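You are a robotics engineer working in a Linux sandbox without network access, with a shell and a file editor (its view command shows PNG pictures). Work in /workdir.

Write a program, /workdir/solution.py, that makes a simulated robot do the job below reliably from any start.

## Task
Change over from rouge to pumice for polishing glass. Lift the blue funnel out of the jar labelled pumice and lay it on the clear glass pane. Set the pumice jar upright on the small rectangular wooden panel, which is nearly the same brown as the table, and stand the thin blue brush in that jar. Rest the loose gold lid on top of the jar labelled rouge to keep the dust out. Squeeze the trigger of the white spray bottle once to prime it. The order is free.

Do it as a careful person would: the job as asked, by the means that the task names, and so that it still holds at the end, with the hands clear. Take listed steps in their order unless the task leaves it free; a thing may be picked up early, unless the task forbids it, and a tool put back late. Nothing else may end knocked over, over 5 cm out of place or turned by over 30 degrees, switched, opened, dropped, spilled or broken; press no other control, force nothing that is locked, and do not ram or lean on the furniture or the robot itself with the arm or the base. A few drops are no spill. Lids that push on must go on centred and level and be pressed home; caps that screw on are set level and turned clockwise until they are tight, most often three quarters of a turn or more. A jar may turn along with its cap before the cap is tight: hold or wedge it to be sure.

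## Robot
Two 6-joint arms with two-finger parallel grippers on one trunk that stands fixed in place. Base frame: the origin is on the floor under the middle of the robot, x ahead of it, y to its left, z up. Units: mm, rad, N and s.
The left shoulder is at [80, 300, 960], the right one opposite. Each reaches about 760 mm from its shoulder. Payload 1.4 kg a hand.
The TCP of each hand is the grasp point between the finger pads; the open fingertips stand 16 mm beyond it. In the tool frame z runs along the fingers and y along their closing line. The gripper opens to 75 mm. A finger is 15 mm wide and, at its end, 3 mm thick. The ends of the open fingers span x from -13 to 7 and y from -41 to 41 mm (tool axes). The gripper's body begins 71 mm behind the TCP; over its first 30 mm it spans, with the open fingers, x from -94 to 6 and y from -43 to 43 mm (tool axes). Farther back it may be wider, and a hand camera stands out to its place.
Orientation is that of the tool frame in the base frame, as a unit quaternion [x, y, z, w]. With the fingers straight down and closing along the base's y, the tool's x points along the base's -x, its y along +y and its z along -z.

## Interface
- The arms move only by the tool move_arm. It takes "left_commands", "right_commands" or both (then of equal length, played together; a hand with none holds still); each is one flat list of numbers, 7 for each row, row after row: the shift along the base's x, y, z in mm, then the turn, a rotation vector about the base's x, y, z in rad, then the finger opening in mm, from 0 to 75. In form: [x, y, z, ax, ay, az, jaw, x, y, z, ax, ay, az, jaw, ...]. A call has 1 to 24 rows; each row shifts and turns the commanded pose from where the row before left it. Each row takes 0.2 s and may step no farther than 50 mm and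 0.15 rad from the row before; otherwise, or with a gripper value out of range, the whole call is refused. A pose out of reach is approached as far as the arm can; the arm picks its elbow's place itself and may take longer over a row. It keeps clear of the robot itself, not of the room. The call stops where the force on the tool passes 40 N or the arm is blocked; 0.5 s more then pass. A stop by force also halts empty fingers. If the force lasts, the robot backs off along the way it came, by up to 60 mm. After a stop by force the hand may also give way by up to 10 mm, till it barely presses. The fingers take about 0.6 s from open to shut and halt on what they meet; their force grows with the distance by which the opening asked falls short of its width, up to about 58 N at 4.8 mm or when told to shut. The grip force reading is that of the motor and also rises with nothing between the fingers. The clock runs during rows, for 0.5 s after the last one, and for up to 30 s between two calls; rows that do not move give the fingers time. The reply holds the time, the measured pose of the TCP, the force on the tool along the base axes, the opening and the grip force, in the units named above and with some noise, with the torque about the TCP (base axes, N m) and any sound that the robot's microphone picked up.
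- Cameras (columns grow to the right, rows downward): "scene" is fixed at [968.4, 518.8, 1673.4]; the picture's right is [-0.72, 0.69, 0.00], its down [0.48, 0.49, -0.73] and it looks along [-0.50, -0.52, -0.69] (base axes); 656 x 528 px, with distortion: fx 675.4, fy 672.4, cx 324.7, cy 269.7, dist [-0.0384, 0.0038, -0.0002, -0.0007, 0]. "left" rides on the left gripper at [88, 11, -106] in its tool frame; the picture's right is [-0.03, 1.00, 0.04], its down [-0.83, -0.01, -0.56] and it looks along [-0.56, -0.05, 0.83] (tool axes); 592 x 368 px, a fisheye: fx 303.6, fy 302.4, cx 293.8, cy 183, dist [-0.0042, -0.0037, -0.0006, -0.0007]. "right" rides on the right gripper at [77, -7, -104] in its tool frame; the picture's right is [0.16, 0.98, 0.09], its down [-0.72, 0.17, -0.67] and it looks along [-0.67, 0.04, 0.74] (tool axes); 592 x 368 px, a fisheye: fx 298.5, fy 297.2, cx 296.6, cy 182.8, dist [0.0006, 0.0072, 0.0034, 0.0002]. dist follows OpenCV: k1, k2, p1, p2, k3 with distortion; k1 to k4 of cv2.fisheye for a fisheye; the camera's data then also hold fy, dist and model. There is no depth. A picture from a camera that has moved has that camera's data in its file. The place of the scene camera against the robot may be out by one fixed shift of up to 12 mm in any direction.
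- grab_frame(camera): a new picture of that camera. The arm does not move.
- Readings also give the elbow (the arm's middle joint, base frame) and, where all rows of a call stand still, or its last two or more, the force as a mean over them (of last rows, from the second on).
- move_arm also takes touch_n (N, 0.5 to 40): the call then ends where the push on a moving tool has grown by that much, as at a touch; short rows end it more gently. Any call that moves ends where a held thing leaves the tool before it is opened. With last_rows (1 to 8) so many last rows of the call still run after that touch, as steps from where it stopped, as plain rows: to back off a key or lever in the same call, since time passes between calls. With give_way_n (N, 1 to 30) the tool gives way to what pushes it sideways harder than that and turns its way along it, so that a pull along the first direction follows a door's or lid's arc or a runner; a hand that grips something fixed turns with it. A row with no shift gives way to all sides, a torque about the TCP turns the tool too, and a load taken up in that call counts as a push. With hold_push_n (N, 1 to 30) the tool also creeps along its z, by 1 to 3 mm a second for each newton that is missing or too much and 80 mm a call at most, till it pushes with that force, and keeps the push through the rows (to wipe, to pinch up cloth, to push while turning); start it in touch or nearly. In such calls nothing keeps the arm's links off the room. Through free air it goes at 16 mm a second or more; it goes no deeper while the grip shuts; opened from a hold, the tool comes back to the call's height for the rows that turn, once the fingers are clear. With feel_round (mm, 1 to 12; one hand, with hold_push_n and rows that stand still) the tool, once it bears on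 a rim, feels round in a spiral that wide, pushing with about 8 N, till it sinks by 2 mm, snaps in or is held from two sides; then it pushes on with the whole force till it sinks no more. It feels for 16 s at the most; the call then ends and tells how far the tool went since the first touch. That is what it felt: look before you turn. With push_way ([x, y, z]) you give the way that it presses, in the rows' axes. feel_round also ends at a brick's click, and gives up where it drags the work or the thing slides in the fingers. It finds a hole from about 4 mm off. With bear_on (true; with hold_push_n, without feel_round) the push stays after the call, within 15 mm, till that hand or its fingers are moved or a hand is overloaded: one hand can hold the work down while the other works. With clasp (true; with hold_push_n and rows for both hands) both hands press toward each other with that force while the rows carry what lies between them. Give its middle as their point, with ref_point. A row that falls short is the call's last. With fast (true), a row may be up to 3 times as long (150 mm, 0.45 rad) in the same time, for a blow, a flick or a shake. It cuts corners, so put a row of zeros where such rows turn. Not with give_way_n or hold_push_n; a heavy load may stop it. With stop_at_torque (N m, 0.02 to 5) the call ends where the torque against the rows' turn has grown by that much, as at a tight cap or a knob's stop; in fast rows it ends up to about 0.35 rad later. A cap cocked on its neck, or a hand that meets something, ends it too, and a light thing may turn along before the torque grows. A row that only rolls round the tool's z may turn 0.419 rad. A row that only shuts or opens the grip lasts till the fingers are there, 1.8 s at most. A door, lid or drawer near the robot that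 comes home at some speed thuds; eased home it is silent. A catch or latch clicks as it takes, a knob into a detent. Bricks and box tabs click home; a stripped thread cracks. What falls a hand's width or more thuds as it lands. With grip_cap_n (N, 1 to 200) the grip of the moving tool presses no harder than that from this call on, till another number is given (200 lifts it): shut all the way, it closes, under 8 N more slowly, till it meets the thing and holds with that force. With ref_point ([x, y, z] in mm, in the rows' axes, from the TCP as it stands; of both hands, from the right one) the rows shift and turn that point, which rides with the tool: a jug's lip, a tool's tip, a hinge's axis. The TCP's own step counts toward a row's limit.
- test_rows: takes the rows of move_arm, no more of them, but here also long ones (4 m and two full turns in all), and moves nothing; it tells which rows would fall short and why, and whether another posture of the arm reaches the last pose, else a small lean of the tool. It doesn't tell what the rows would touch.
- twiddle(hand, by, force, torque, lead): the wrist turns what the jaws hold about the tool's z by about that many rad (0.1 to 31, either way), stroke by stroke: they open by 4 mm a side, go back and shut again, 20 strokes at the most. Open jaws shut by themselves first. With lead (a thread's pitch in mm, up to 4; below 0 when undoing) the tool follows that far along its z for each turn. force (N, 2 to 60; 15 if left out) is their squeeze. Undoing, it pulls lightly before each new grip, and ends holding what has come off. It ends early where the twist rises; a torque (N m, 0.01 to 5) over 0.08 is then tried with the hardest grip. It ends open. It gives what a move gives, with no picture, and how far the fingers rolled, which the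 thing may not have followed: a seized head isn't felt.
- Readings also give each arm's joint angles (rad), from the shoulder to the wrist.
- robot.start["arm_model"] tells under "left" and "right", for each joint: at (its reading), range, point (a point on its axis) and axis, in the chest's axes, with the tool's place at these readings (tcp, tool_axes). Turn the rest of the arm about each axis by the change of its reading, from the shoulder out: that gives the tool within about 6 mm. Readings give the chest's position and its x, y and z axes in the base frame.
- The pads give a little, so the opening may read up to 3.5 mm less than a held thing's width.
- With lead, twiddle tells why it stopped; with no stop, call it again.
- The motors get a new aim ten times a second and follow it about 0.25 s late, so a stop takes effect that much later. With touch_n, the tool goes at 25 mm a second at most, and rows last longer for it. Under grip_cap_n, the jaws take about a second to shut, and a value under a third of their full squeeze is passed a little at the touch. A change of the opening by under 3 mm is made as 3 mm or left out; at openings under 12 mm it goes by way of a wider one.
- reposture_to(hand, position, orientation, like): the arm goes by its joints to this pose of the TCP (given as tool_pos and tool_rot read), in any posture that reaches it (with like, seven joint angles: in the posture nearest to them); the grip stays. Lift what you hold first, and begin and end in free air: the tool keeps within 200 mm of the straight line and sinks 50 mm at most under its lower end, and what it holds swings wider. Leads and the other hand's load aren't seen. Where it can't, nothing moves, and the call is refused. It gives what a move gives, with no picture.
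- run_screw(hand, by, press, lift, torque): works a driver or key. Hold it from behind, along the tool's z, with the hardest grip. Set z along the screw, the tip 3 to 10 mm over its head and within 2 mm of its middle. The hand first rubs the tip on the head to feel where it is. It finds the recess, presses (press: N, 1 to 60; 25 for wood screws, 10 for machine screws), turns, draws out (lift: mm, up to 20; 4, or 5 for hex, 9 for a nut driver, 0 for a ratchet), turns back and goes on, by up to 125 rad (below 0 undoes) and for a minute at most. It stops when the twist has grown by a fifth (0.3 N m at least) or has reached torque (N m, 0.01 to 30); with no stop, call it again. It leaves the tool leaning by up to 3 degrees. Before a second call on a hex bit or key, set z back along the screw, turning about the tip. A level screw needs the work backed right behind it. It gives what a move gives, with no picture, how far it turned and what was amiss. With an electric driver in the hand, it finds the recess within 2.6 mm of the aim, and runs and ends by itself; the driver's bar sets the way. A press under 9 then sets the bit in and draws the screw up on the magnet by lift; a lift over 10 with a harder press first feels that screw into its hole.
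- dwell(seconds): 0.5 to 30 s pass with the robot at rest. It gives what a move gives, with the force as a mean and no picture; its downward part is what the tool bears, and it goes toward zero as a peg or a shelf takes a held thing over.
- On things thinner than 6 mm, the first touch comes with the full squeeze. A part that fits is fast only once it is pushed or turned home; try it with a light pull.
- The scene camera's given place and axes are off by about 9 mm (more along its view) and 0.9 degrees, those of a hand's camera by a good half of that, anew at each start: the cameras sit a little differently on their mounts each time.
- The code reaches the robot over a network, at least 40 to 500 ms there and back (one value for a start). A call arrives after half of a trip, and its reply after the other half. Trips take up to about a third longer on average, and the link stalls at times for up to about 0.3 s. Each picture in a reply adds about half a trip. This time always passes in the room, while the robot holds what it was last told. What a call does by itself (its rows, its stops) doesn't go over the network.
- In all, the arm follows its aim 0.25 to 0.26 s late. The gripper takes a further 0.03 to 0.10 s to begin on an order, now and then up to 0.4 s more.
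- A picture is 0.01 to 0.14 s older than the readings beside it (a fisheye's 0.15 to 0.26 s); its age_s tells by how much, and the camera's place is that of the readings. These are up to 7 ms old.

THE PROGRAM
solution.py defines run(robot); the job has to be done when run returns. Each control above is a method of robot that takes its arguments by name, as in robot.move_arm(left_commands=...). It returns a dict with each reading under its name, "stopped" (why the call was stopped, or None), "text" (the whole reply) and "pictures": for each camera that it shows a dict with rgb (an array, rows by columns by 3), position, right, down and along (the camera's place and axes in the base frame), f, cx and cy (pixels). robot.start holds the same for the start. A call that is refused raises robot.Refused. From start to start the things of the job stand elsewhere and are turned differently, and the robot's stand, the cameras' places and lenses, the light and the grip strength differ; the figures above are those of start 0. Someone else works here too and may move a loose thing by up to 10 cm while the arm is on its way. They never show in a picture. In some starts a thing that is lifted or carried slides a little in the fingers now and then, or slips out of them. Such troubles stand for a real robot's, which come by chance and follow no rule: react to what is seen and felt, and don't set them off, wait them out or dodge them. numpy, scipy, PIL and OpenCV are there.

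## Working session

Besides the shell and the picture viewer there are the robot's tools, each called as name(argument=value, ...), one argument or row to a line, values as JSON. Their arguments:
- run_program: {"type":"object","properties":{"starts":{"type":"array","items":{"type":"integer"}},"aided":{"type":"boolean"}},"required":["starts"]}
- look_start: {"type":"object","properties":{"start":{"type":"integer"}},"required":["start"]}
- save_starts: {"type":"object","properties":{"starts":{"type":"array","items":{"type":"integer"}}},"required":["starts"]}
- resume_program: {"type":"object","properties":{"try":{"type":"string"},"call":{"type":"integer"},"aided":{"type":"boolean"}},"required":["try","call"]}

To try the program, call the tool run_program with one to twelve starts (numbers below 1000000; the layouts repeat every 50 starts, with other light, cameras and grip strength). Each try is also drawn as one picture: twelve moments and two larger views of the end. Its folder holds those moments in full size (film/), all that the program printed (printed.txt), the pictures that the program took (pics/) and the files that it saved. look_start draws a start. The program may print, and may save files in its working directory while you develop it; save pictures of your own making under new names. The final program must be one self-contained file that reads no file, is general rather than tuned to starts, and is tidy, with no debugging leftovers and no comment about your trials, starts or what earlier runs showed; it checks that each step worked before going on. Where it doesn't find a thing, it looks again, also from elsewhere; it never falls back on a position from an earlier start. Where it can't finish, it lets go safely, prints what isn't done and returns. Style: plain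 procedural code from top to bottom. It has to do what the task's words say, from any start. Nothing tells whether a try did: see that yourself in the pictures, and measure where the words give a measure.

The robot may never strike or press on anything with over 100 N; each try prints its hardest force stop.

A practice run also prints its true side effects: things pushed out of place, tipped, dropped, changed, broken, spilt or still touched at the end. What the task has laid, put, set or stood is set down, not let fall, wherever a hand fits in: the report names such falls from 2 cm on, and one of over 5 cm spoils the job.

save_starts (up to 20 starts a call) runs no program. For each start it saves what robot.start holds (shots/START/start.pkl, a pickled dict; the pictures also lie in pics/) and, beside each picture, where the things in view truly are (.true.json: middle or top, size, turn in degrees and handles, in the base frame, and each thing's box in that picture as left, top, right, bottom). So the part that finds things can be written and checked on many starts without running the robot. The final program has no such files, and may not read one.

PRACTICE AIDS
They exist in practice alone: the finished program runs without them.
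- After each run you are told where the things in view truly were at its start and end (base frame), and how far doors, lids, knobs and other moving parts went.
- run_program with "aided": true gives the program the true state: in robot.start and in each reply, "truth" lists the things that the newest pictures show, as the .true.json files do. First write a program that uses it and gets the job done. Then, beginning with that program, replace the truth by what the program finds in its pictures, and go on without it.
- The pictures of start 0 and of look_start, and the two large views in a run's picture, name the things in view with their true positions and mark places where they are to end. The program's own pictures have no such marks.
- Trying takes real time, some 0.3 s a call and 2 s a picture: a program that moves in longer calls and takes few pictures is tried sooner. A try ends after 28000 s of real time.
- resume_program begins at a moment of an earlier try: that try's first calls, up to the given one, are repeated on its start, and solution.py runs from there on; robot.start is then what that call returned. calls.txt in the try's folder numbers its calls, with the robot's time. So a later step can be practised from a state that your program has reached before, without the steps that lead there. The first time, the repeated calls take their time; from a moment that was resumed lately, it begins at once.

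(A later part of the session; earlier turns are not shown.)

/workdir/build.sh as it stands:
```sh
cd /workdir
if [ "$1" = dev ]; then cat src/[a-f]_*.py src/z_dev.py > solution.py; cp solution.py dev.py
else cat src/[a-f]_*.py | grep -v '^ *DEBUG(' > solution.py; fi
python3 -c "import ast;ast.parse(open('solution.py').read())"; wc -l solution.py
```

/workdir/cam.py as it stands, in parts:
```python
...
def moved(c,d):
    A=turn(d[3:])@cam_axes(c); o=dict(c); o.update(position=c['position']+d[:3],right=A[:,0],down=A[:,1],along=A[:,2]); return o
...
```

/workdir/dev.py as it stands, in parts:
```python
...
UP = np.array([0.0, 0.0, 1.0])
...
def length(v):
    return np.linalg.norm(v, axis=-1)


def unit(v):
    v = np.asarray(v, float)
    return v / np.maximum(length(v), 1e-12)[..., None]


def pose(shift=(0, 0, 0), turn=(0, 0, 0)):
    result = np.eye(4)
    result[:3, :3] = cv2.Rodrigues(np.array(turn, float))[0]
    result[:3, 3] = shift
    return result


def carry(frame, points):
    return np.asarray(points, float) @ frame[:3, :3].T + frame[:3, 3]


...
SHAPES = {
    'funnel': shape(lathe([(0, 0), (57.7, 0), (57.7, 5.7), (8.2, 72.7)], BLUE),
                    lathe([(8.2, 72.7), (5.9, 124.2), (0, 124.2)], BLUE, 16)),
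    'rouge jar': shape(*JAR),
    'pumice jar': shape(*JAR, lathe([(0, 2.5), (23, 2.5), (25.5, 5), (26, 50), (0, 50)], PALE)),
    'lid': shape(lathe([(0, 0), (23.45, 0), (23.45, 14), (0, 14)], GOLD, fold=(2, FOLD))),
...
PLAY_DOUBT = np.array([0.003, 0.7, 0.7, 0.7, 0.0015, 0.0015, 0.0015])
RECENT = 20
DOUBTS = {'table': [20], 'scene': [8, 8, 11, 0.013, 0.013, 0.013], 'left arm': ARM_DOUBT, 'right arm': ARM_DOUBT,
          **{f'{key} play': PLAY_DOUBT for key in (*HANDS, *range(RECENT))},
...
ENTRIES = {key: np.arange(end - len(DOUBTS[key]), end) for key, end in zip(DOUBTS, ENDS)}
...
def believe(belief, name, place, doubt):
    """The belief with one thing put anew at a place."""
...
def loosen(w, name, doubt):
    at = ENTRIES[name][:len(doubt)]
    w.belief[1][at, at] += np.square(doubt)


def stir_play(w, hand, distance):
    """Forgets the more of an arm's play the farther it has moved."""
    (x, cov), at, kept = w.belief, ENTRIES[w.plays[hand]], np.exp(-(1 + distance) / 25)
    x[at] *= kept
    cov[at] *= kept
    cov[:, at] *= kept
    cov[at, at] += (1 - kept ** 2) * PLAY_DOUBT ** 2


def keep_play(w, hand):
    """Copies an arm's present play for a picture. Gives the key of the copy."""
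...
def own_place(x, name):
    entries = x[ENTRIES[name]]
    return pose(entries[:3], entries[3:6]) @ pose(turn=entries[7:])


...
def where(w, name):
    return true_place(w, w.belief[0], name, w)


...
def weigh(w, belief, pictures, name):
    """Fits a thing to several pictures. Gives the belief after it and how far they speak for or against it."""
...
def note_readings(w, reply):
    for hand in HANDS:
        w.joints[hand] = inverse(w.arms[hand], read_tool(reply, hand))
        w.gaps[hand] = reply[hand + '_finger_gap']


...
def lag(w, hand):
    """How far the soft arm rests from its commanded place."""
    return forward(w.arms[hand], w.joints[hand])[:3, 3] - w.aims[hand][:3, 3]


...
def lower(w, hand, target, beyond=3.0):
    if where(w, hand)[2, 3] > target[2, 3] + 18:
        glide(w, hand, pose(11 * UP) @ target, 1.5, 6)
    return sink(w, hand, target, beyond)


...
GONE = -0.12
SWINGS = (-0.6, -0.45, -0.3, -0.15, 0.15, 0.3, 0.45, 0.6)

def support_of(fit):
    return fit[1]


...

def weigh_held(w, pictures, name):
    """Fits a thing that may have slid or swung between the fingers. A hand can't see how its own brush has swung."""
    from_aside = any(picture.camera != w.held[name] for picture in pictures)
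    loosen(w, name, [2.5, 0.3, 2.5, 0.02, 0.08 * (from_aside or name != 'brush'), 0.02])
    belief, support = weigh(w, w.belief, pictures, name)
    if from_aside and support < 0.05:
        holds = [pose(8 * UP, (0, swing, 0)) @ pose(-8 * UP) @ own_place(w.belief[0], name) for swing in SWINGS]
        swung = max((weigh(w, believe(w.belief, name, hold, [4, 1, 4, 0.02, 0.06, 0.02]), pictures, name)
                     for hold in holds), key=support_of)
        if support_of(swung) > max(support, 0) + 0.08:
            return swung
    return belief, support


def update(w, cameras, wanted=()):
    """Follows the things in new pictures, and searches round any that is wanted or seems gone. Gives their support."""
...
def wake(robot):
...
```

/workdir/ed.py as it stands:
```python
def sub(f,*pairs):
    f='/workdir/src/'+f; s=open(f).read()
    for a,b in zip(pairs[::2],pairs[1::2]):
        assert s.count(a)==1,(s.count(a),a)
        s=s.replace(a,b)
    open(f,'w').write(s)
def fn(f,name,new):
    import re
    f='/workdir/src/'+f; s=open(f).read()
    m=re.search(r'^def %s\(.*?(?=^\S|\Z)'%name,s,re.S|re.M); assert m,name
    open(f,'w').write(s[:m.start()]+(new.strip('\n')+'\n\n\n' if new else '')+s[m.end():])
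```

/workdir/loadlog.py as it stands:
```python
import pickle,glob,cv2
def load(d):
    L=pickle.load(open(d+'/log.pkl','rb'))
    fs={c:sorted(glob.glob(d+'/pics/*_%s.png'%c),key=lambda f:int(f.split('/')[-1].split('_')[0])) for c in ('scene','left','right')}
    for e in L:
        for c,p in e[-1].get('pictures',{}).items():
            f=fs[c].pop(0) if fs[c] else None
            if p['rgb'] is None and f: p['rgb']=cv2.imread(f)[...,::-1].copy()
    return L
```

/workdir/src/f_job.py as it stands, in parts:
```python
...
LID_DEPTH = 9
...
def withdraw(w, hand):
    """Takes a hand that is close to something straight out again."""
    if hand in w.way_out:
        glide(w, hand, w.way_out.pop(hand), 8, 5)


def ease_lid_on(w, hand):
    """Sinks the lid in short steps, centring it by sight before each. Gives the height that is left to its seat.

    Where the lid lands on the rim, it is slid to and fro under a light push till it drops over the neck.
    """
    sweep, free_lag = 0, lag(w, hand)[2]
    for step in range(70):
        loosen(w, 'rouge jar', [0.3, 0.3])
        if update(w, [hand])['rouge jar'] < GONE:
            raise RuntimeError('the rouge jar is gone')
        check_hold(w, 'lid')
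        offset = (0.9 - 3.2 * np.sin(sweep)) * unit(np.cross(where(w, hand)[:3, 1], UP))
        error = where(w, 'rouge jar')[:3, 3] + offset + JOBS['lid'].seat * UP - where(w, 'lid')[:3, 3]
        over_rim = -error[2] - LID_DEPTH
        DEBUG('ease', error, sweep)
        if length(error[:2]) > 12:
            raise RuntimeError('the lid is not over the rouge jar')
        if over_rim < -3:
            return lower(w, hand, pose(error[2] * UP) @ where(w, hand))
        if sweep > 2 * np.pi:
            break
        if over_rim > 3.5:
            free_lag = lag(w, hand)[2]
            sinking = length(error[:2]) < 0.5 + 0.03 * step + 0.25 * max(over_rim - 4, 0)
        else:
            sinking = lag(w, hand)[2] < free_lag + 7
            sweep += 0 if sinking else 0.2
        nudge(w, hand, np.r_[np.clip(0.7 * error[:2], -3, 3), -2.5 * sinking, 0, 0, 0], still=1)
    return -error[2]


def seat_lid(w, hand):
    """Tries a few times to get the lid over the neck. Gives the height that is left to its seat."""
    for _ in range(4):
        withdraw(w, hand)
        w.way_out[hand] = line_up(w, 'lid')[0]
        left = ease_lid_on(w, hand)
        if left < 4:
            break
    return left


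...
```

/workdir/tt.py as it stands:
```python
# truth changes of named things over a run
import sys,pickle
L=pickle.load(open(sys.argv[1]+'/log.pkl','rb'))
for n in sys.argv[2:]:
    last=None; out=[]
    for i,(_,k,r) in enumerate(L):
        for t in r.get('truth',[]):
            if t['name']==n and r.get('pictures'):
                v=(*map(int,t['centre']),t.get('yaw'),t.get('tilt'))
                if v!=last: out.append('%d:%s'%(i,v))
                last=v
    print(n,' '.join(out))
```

View /workdir/v/a.png

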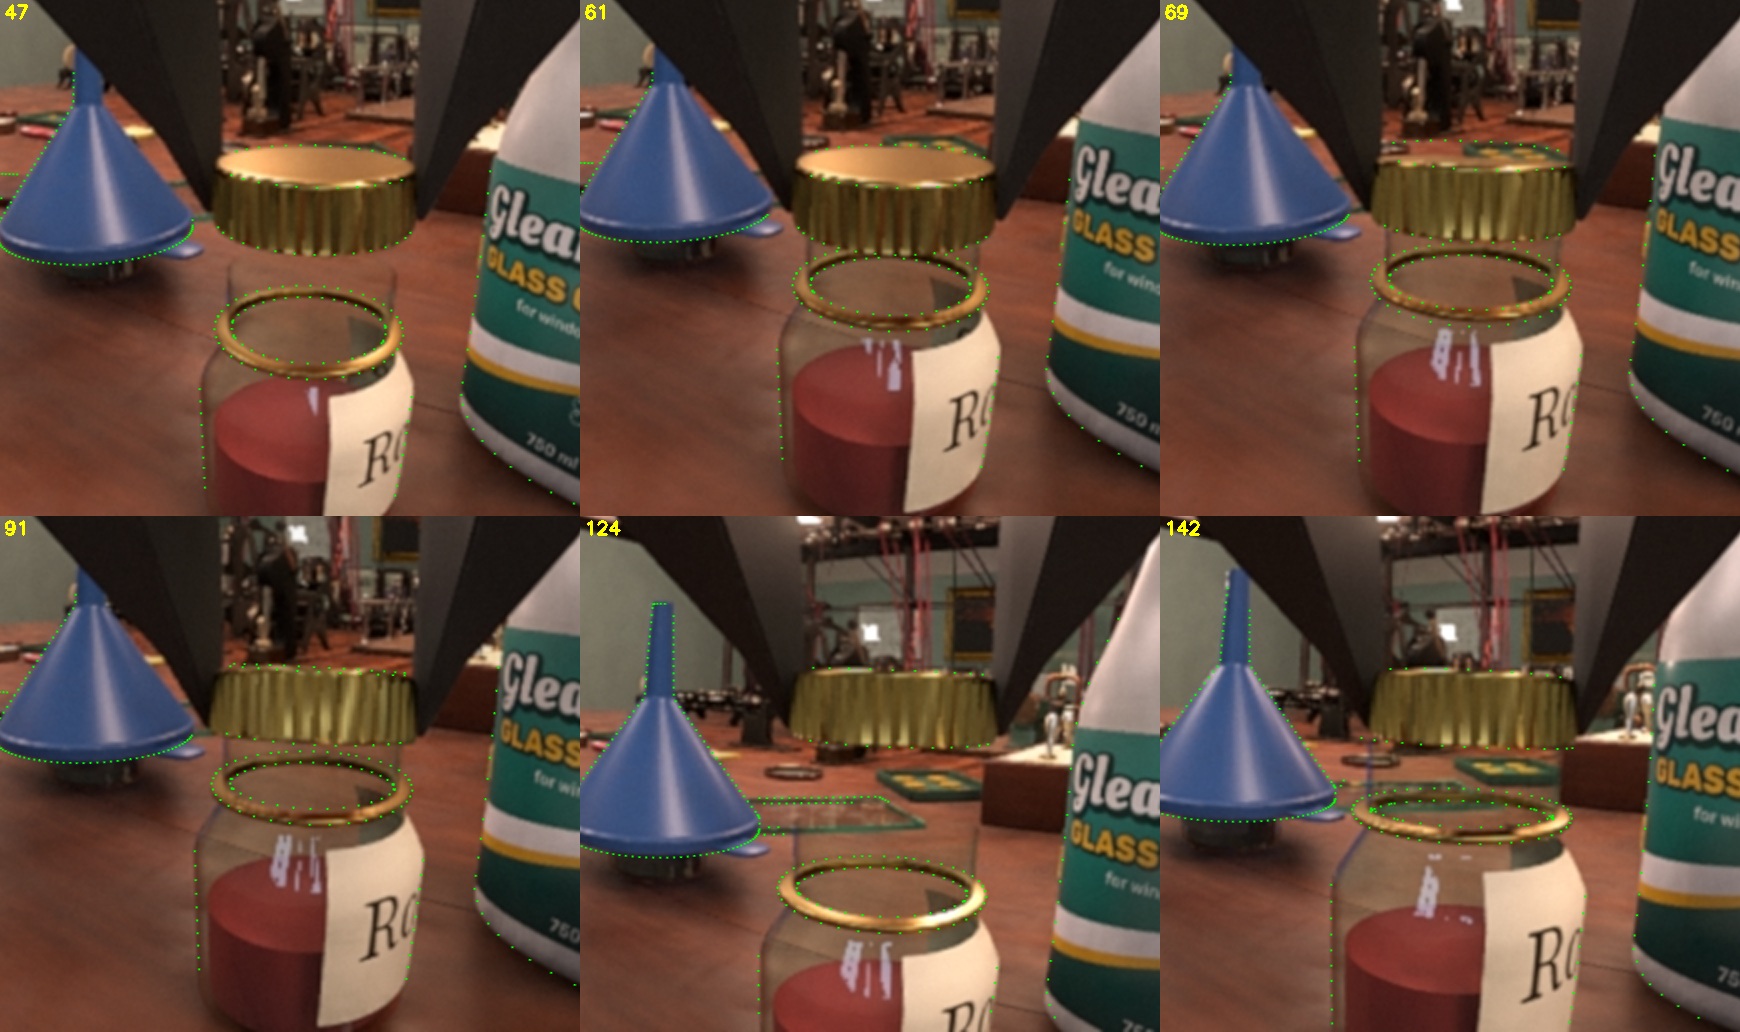

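```bash
cd /workdir && cp dev.py dev023.py && python3 - <<'E'
from ed import *
fn('e_look.py','weigh_held','''def weigh_held(w, pictures, name):
    """Fits a thing that may have swung between the fingers. A hand can't see how its own brush has swung."""
    in_sight = name != 'brush' or any(picture.camera != w.held[name] for picture in pictures)
    hold, at = own_place(w.belief[0], name), ENTRIES[name][:6]
    swing = np.r_[np.cross((0, 1, 0), hold[:3, 3] - PIVOT), 0, 1, 0] * 0.06 * in_sight
    w.belief[1][np.ix_(at, at)] += np.outer(swing, swing)
    fit = weigh(w, w.belief, pictures, name)
    if in_sight and support_of(fit) < 0.05:
        holds = [pose(PIVOT, (0, angle, 0)) @ pose(-PIVOT) @ hold for angle in SWINGS]
        swung = max((weigh(w, believe(w.belief, name, hold, [4, 1, 4, 0.02, 0.06, 0.02]), pictures, name)
                     for hold in holds), key=support_of)
        if support_of(swung) > max(support_of(fit), 0) + 0.08:
            return swung
    return fit
''')
sub('e_look.py',"SWINGS = (","PIVOT = 8 * UP\nSWINGS = (")
sub('c_vision.py','''    """Forgets the more of an arm's play the farther it has moved."""
''','''    """Forgets the more of an arm's play, and of how its load lies in the fingers, the farther it has moved."""
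''')
sub('c_vision.py',"""    cov[at, at] += (1 - kept ** 2) * PLAY_DOUBT ** 2
""","""    cov[at, at] += (1 - kept ** 2) * PLAY_DOUBT ** 2
    for name in w.held:
        loosen(w, name, (w.held[name] == hand) * (1 - kept) * SLIDE_DOUBT)
""")
sub('c_vision.py',"RECENT = 20\n","SLIDE_DOUBT = np.array([2.5, 0.5, 2.5, 0.03, 0, 0.03])\nRECENT = 20\n")
E
bash build.sh dev
cat > lt.py <<'E'
# re-tracks the held lid through a logged run with a given program: python3 lt.py prog dir [-v]
import sys,pickle,numpy as np
from types import SimpleNamespace as NS
from loadlog import load
M={}; exec(open(sys.argv[1]).read(),M); M['DEBUG']=lambda *a:0
globals().update({k:v for k,v in M.items() if k[0]!='_'}); np.set_printoptions(precision=1,suppress=True,linewidth=200)
for d in [a for a in sys.argv[2:] if a[0]!='-']:
    d='runs/'+d; L=load(d); S=pickle.load(open(d+'/snaps.pkl','rb')); w=wake(NS(start=L[0][2]))
    ii=[i for i in sorted(S) if 'lid' in S[i]['held']]; s=S[ii[0]]; h=s['held']['lid']
    cov=w.belief[1]*0.002
    for k in ENTRIES:
        if 'play' in k: cov[ENTRIES[k],ENTRIES[k]]=PLAY_DOUBT**2
        if k in SHAPES: cov[ENTRIES[k][:2],ENTRIES[k][:2]]=.3
    w.belief=(s['x'].copy(),cov); w.known,w.held,w.handled,w.joints,w.gaps=set(s['known']),dict(s['held']),set(s['handled']),dict(s['joints']),dict(s['gaps'])
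    loosen(w,'lid',[.5,.3,.5,.01,.01,.01]); E=[]
    for i in range(ii[0]+1,min(ii[-1],ii[0]+160)+1):
        n,k,r=L[i]
        if n=='move_arm':
            note_readings(w,r)
            if h+'_commands' in k: stir_play(w,h,length(np.reshape(k[h+'_commands'],(-1,7))[:,:3]).sum())
        elif i in S and 'lid' in S[i]['held']:
            w.robot=NS(grab_frame=lambda camera:r); loosen(w,'rouge jar',[.3,.3]); sup=update(w,list(r['pictures']))
            t={t['name']:t for t in r['truth']}
            if not {'lid','jar of rouge'}<=set(t): continue
            out=unit(np.cross(where(w,h)[:3,1],UP))
            est=(carry(where(w,'lid'),7*UP)-where(w,'rouge jar')[:3,3])@out; tr=(np.array(t['lid']['centre'])-t['jar of rouge']['centre'])@out
            tilt=np.degrees(length(where(w,'lid')[:2,2])); E.append((est-tr,tilt-t['lid']['tilt'],t['lid']['tilt']))
            if '-v' in sys.argv: print(i,'est %.1f true %.1f tilt %.0f/%d sup %.2f'%(est,tr,tilt,t['lid']['tilt'],sup['lid']),own_place(w.belief[0],'lid')[:3,3],t['jar of rouge']['tilt'])
    E=np.array(E); print(d,len(E),'depth err mean %.1f max %.1f; tilt err max %.1f; true tilt max %d'%(E[:,0].mean(),np.abs(E[:,0]).max(),np.abs(E[:,1]).max(),E[:,2].max()),flush=True)
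E
python3 lt.py dev.py 023_start109 -v | awk 'NR>10 && NR%2==1'; for d in runs/018* runs/019* runs/02*; do n=$(grep -c ease $d/dbg.txt); [ $n -gt 17 ] && echo -n "${d#runs/}:$n "; done
```

```text
1571 solution.py
57 est 1.1 true 0.9 tilt 0/1 sup 0.29 [ 6.2 -0.2 17.1] 0
61 est 2.0 true 1.3 tilt 0/1 sup 0.22 [ 6.2 -0.2 17.1] 0
65 est 2.8 true 1.3 tilt 3/4 sup 0.23 [ 6.8 -0.2 16.5] 0
69 est 3.4 true 3.2 tilt 7/8 sup 0.22 [ 7.5 -0.2 15.6] 1
73 est 3.7 true 2.2 tilt 10/11 sup 0.23 [ 7.8 -0.2 15.3] 1
77 est 3.8 true 3.2 tilt 12/14 sup 0.23 [ 8.  -0.2 14.9] 1
81 est 5.2 true 4.5 tilt 14/15 sup 0.22 [ 8.5 -0.2 14.4] 3
85 est 4.8 true 3.5 tilt 14/15 sup 0.25 [ 8.5 -0.2 14.2] 2
89 est 1.5 true 2.2 tilt 14/14 sup 0.21 [ 8.9 -0.2 13.9] 1
93 est 0.8 true 2.2 tilt 12/13 sup 0.25 [ 8.6 -0.3 14.1] 0
97 est 1.0 true 2.2 tilt 11/13 sup 0.26 [ 8.5 -0.3 14.1] 0
101 est 0.5 true 1.8 tilt 12/13 sup 0.21 [ 8.8 -0.3 13.7] 0
105 est 0.5 true 1.8 tilt 13/13 sup 0.22 [ 9.1 -0.4 13.5] 0
109 est 0.0 true 1.8 tilt 15/13 sup 0.15 [ 9.8 -0.4 13. ] 0
113 est 5.0 true 4.1 tilt 14/13 sup 0.20 [10.2 -0.4 12.7] 4
117 est 8.6 true 5.4 tilt 12/11 sup 0.24 [10.  -0.4 12.8] 7
124 est 7.0 true 7.2 tilt 1/1 sup 0.31 [ 8.2 -0.2 14. ] 0
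128 est 9.3 true 9.5 tilt 2/1 sup 0.31 [ 8.  -0.1 14.3] 0
132 est 9.1 true 10.0 tilt 1/1 sup 0.31 [ 8.1 -0.1 14.1] 0
136 est 10.6 true 11.3 tilt 1/1 sup 0.30 [ 8.2 -0.1 14.1] 0
140 est 9.7 true 11.3 tilt 0/1 sup 0.23 [ 8.6 -0.1 13.9] 0
144 est 12.2 true 12.2 tilt 2/0 sup 0.19 [ 8.   0.2 14.3] 0
148 est 13.9 true 13.5 tilt 6/2 sup 0.18 [ 6.6  0.4 14.8] 0
152 est 9.8 true 9.1 tilt 6/2 sup 0.16 [ 6.8  0.4 14.5] 0
156 est 8.1 true 8.2 tilt 7/2 sup 0.17 [ 7.5  0.2 13.7] 0
160 est 4.8 true 5.0 tilt 7/3 sup 0.21 [ 7.3 -0.1 13.9] 2
164 est -0.4 true -1.7 tilt 6/2 sup 0.25 [ 7.4 -0.3 13.8] 0
168 est -0.6 true -1.7 tilt 6/2 sup 0.25 [ 7.4 -0.4 13.7] 0
172 est -1.1 true -1.7 tilt 6/2 sup 0.25 [ 7.5 -0.5 13.6] 0
176 est -1.0 true -1.7 tilt 6/2 sup 0.26 [ 7.4 -0.6 13.8] 0
180 est -1.7 true -1.3 tilt 5/1 sup 0.27 [ 7.3 -0.6 13.8] 1
018_start102:26 018_start15:163 019_start22:25 020_start106:49 020_start23:147 020_start26:118 020_start29:19 021_start106:30 021_start15:20 021_start23:30 021_start26:24 022_start113:35 022_start122:31 022_start127:30 022_start78:42 023_start109:69 
```

```bash
cd /workdir && R="023_start109 018_start15 020_start106 020_start23 020_start26 021_start106 021_start23 022_start113 022_start122 022_start127 022_start78"; (python3 lt.py dev023.py $R > /tmp/a & python3 lt.py dev.py $R > /tmp/b; wait; paste /tmp/a /tmp/b | sed 's/runs\///g; s/true tilt max [0-9]*\t[0-9_a-z]* [0-9]*/ ||NEW/')
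```

```text
023_start109 71 depth err mean -1.4 max 5.8; tilt err max 9.3;  ||NEW depth err mean 0.0 max 3.2; tilt err max 6.4; true tilt max 15
018_start15 76 depth err mean 0.3 max 2.1; tilt err max 1.9;  ||NEW depth err mean 0.4 max 2.1; tilt err max 1.8; true tilt max 3
020_start106 51 depth err mean -3.2 max 7.4; tilt err max 1.5;  ||NEW depth err mean -1.7 max 7.0; tilt err max 1.4; true tilt max 2
020_start23 77 depth err mean -1.0 max 3.3; tilt err max 1.8;  ||NEW depth err mean -0.9 max 2.5; tilt err max 1.8; true tilt max 2
020_start26 76 depth err mean 0.1 max 3.8; tilt err max 1.9;  ||NEW depth err mean 1.3 max 3.1; tilt err max 2.0; true tilt max 2
021_start106 31 depth err mean -0.4 max 3.3; tilt err max 1.5;  ||NEW depth err mean -1.8 max 2.7; tilt err max 1.0; true tilt max 2
021_start23 30 depth err mean 0.0 max 2.8; tilt err max 1.7;  ||NEW depth err mean -0.1 max 2.8; tilt err max 1.7; true tilt max 2
022_start113 35 depth err mean 2.2 max 3.0; tilt err max 1.7;  ||NEW depth err mean 2.3 max 3.0; tilt err max 1.7; true tilt max 2
022_start122 31 depth err mean 0.2 max 1.1; tilt err max 1.0;  ||NEW depth err mean 0.3 max 1.5; tilt err max 1.0; true tilt max 1
022_start127 30 depth err mean 1.1 max 5.2; tilt err max 2.2;  ||NEW depth err mean 1.1 max 4.8; tilt err max 2.3; true tilt max 2
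022_start78 42 depth err mean 1.1 max 3.1; tilt err max 1.3;  ||NEW depth err mean 1.1 max 3.2; tilt err max 1.3; true tilt max 2
```

```bash
cd /workdir && for s in 022_start78 022_start113; do echo $s; grep -E "ease" runs/$s/dbg.txt | sed 's/,\? play \[[^]]*\]//' | cut -c1-100 | tail -n +8 | awk 'NR%2==1'; done
```

```text
022_start78
 47 ease [0.52 -0.72 -18.4] tilt 0.3 true [0, -1, -17] 1 sw 0.0
 51 ease [0.59 -0.57 -12.8] tilt 0.5 true [0, -1, -11] 1 sw 0.0
 55 ease [0.59 -0.67 -12.6] tilt 0.5 true [0, -1, -11] 1 sw 0.0
 59 ease [-1.3 -0.93 -11.7] tilt 0.1 true [-2, -1, -10] 1 sw 0.0
 63 ease [-2.2 -0.30 -9.8] tilt 0.1 true [-3, 0, -8] 1 sw 0.0
 67 ease [-3.3 -0.71 -9.9] tilt 1.1 true [-2, 0, -8] 0 sw 0.2
 71 ease [-3.7 -0.91 -10.4] tilt 1.7 true [-2, 0, -9] 1 sw 0.6
 75 ease [-2.8 -0.54 -11.0] tilt 2.0 true [-1, 0, -9] 1 sw 1.0
 79 ease [-1.1 -0.29 -10.2] tilt 2.5 true [1, 0, -8] 2 sw 1.4
 83 ease [-0.56 -0.10 -10.1] tilt 2.7 true [2, 1, -8] 2 sw 1.8
 87 ease [0.07 0.07 -10.1] tilt 2.8 true [2, 1, -8] 2 sw 2.2
 91 ease [0.99 0.30 -10.1] tilt 2.8 true [2, 1, -8] 2 sw 2.6
 95 ease [1.2 0.48 -9.7] tilt 2.9 true [2, 1, -8] 2 sw 2.8
 99 ease [2.6 0.67 -9.9] tilt 2.9 true [2, 1, -8] 2 sw 3.2
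103 ease [3.3 0.67 -9.8] tilt 2.6 true [2, 1, -8] 2 sw 3.6
107 ease [0.51 0.20 -9.7] tilt 2.5 true [0, -1, -7] 2 sw 4.0
111 ease [0.86 0.00 -9.6] tilt 2.5 true [-2, -1, -7] 2 sw 4.4
115 ease [4.8 0.67 -5.8] tilt 0.8 true [0, -1, -3] 0 sw 4.8
022_start113
 50 ease [0.52 -0.45 -15.2] tilt 0.3 true [1, 0, -15] 1 sw 0.0
 54 ease [0.90 -0.14 -12.0] tilt 0.3 true [1, 0, -12] 1 sw 0.0
 58 ease [-0.45 -1.1 -9.0] tilt 0.1 true [0, -1, -9] 1 sw 0.0
 62 ease [-3.8 -3.2 -9.0] tilt 1.4 true [-3, -3, -9] 0 sw 0.0
 66 ease [-3.7 -3.0 -9.5] tilt 2.1 true [-2, -2, -9] 1 sw 0.4
 70 ease [-0.97 -0.04 -9.0] tilt 2.5 true [2, 2, -8] 1 sw 0.8
 74 ease [-1.5 -0.41 -9.1] tilt 2.8 true [2, 2, -8] 2 sw 1.2
 78 ease [-1.4 -0.29 -9.0] tilt 3.1 true [2, 2, -8] 2 sw 1.6
 82 ease [-0.75 0.20 -9.1] tilt 3.4 true [2, 2, -8] 2 sw 2.0
 86 ease [-0.24 0.46 -9.2] tilt 3.4 true [2, 2, -8] 2 sw 2.4
 90 ease [0.59 1.1 -9.2] tilt 3.3 true [2, 2, -8] 2 sw 2.8
 94 ease [1.9 1.9 -9.2] tilt 3.3 true [2, 2, -8] 2 sw 3.2
 98 ease [3.5 3.5 -9.6] tilt 2.8 true [2, 3, -8] 2 sw 3.6
102 ease [3.3 2.0 -6.1] tilt 1.4 true [2, 0, -5] 0 sw 4.0
```

```bash
cd /workdir && python3 - <<'E'
from ed import *
sub('f_job.py',"def ease_lid_on(w, hand):","def ease_lid_on(w, hand, sweep):")
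sub('f_job.py',"""till it drops over the neck.
""","""till it drops over the neck.
    sweep is the phase at which that motion begins. A lid that cocks is pushed no further.
""")
sub('f_job.py',"    sweep, free_lag = 0, lag(w, hand)[2]\n","    free_lag = lag(w, hand)[2]\n")
sub('f_job.py',"        over_rim = -error[2] - LID_DEPTH\n","        over_rim, lean = -error[2] - LID_DEPTH, length(where(w, 'lid')[:2, 2])\n")
sub('f_job.py',"""        if over_rim < -3:
            return lower(w, hand, pose(error[2] * UP) @ where(w, hand))
        if sweep > 2 * np.pi:
            break
""","""        if sweep > 2 * np.pi or lean > 0.13:
            break
        if over_rim < -3:
            return lower(w, hand, pose(error[2] * UP) @ where(w, hand))
""")
sub('f_job.py',"sinking = lag(w, hand)[2] < free_lag + 7\n","sinking = lag(w, hand)[2] < free_lag + 7 and lean < 0.06\n")
sub('f_job.py',"""    for _ in range(4):
        withdraw(w, hand)
""","""    for sweep in (0, 0.4, -0.35, 0.7):
        withdraw(w, hand)
""")
sub('f_job.py',"left = ease_lid_on(w, hand)","left = ease_lid_on(w, hand, sweep)")
E
bash build.sh dev
awk '/grip funnel/{f=1} /shut pumice/{f=0} f' runs/023_start109/dbg.txt | sed 's/,\? play \[[^]]*\]//' | cut -c1-150; python3 tt.py runs/023_start109 "jar of pumice" | cut -c1-300
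```

```text
1572 solution.py
203 grip funnel 0.15 left [-0.52 0.27 1.8 -0.32 0.05 0.05]
      saw FUNNEL 0.09 [534.1 39.8 24.6] MOVED 0.21
      saw FUNNEL 0.21 [534.6 40.3 24.2]
214 shut funnel 16.00
216 line up funnel [187.4 7.8 -69.0 0.01 0.01 0.14]
      saw FUNNEL 0.18 [106.2 -1.1 20.8], PANE 0.00 [721.7 49.8 -0.11]
      saw FUNNEL 0.49 [104.9 -1.1 23.5], PANE 0.41 [721.2 49.5 -0.12]
221 line up funnel [-0.11 3.2 -11.5 0.01 -0.03 0.01]
228 lower [10.4 9.4 3.2 2.2 2.3 2.6]
228 seated funnel 2.57
      saw FUNNEL 0.22 [722.4 49.7 5.8]
232 in place funnel [1.2 0.37 0.90] 0.02
232 grip pumice jar 0.14 left [-0.51 0.53 1.3 0.42 0.04 0.05]
      saw PUMICE JAR -0.16 [516.1 -17.6 -0.03] MOVED 0.23
234 grip pumice jar 0.15 left [-0.62 0.58 1.3 0.44 0.04 0.05]
      saw PUMICE JAR -0.00 [515.2 -27.3 -0.03] MOVED 0.26
      saw PUMICE JAR 0.28 [515.1 -26.6 -0.02]
jar of pumice 0:(542, 39, 919, -93.0, 0) 234:(521, -26, 919, -91.0, 0) 248:(604, 231, 944, -64.0, 3) 252:(609, 230, 949, -63.0, 0) 273:(616, 229, 929, -63.0, 0)
```

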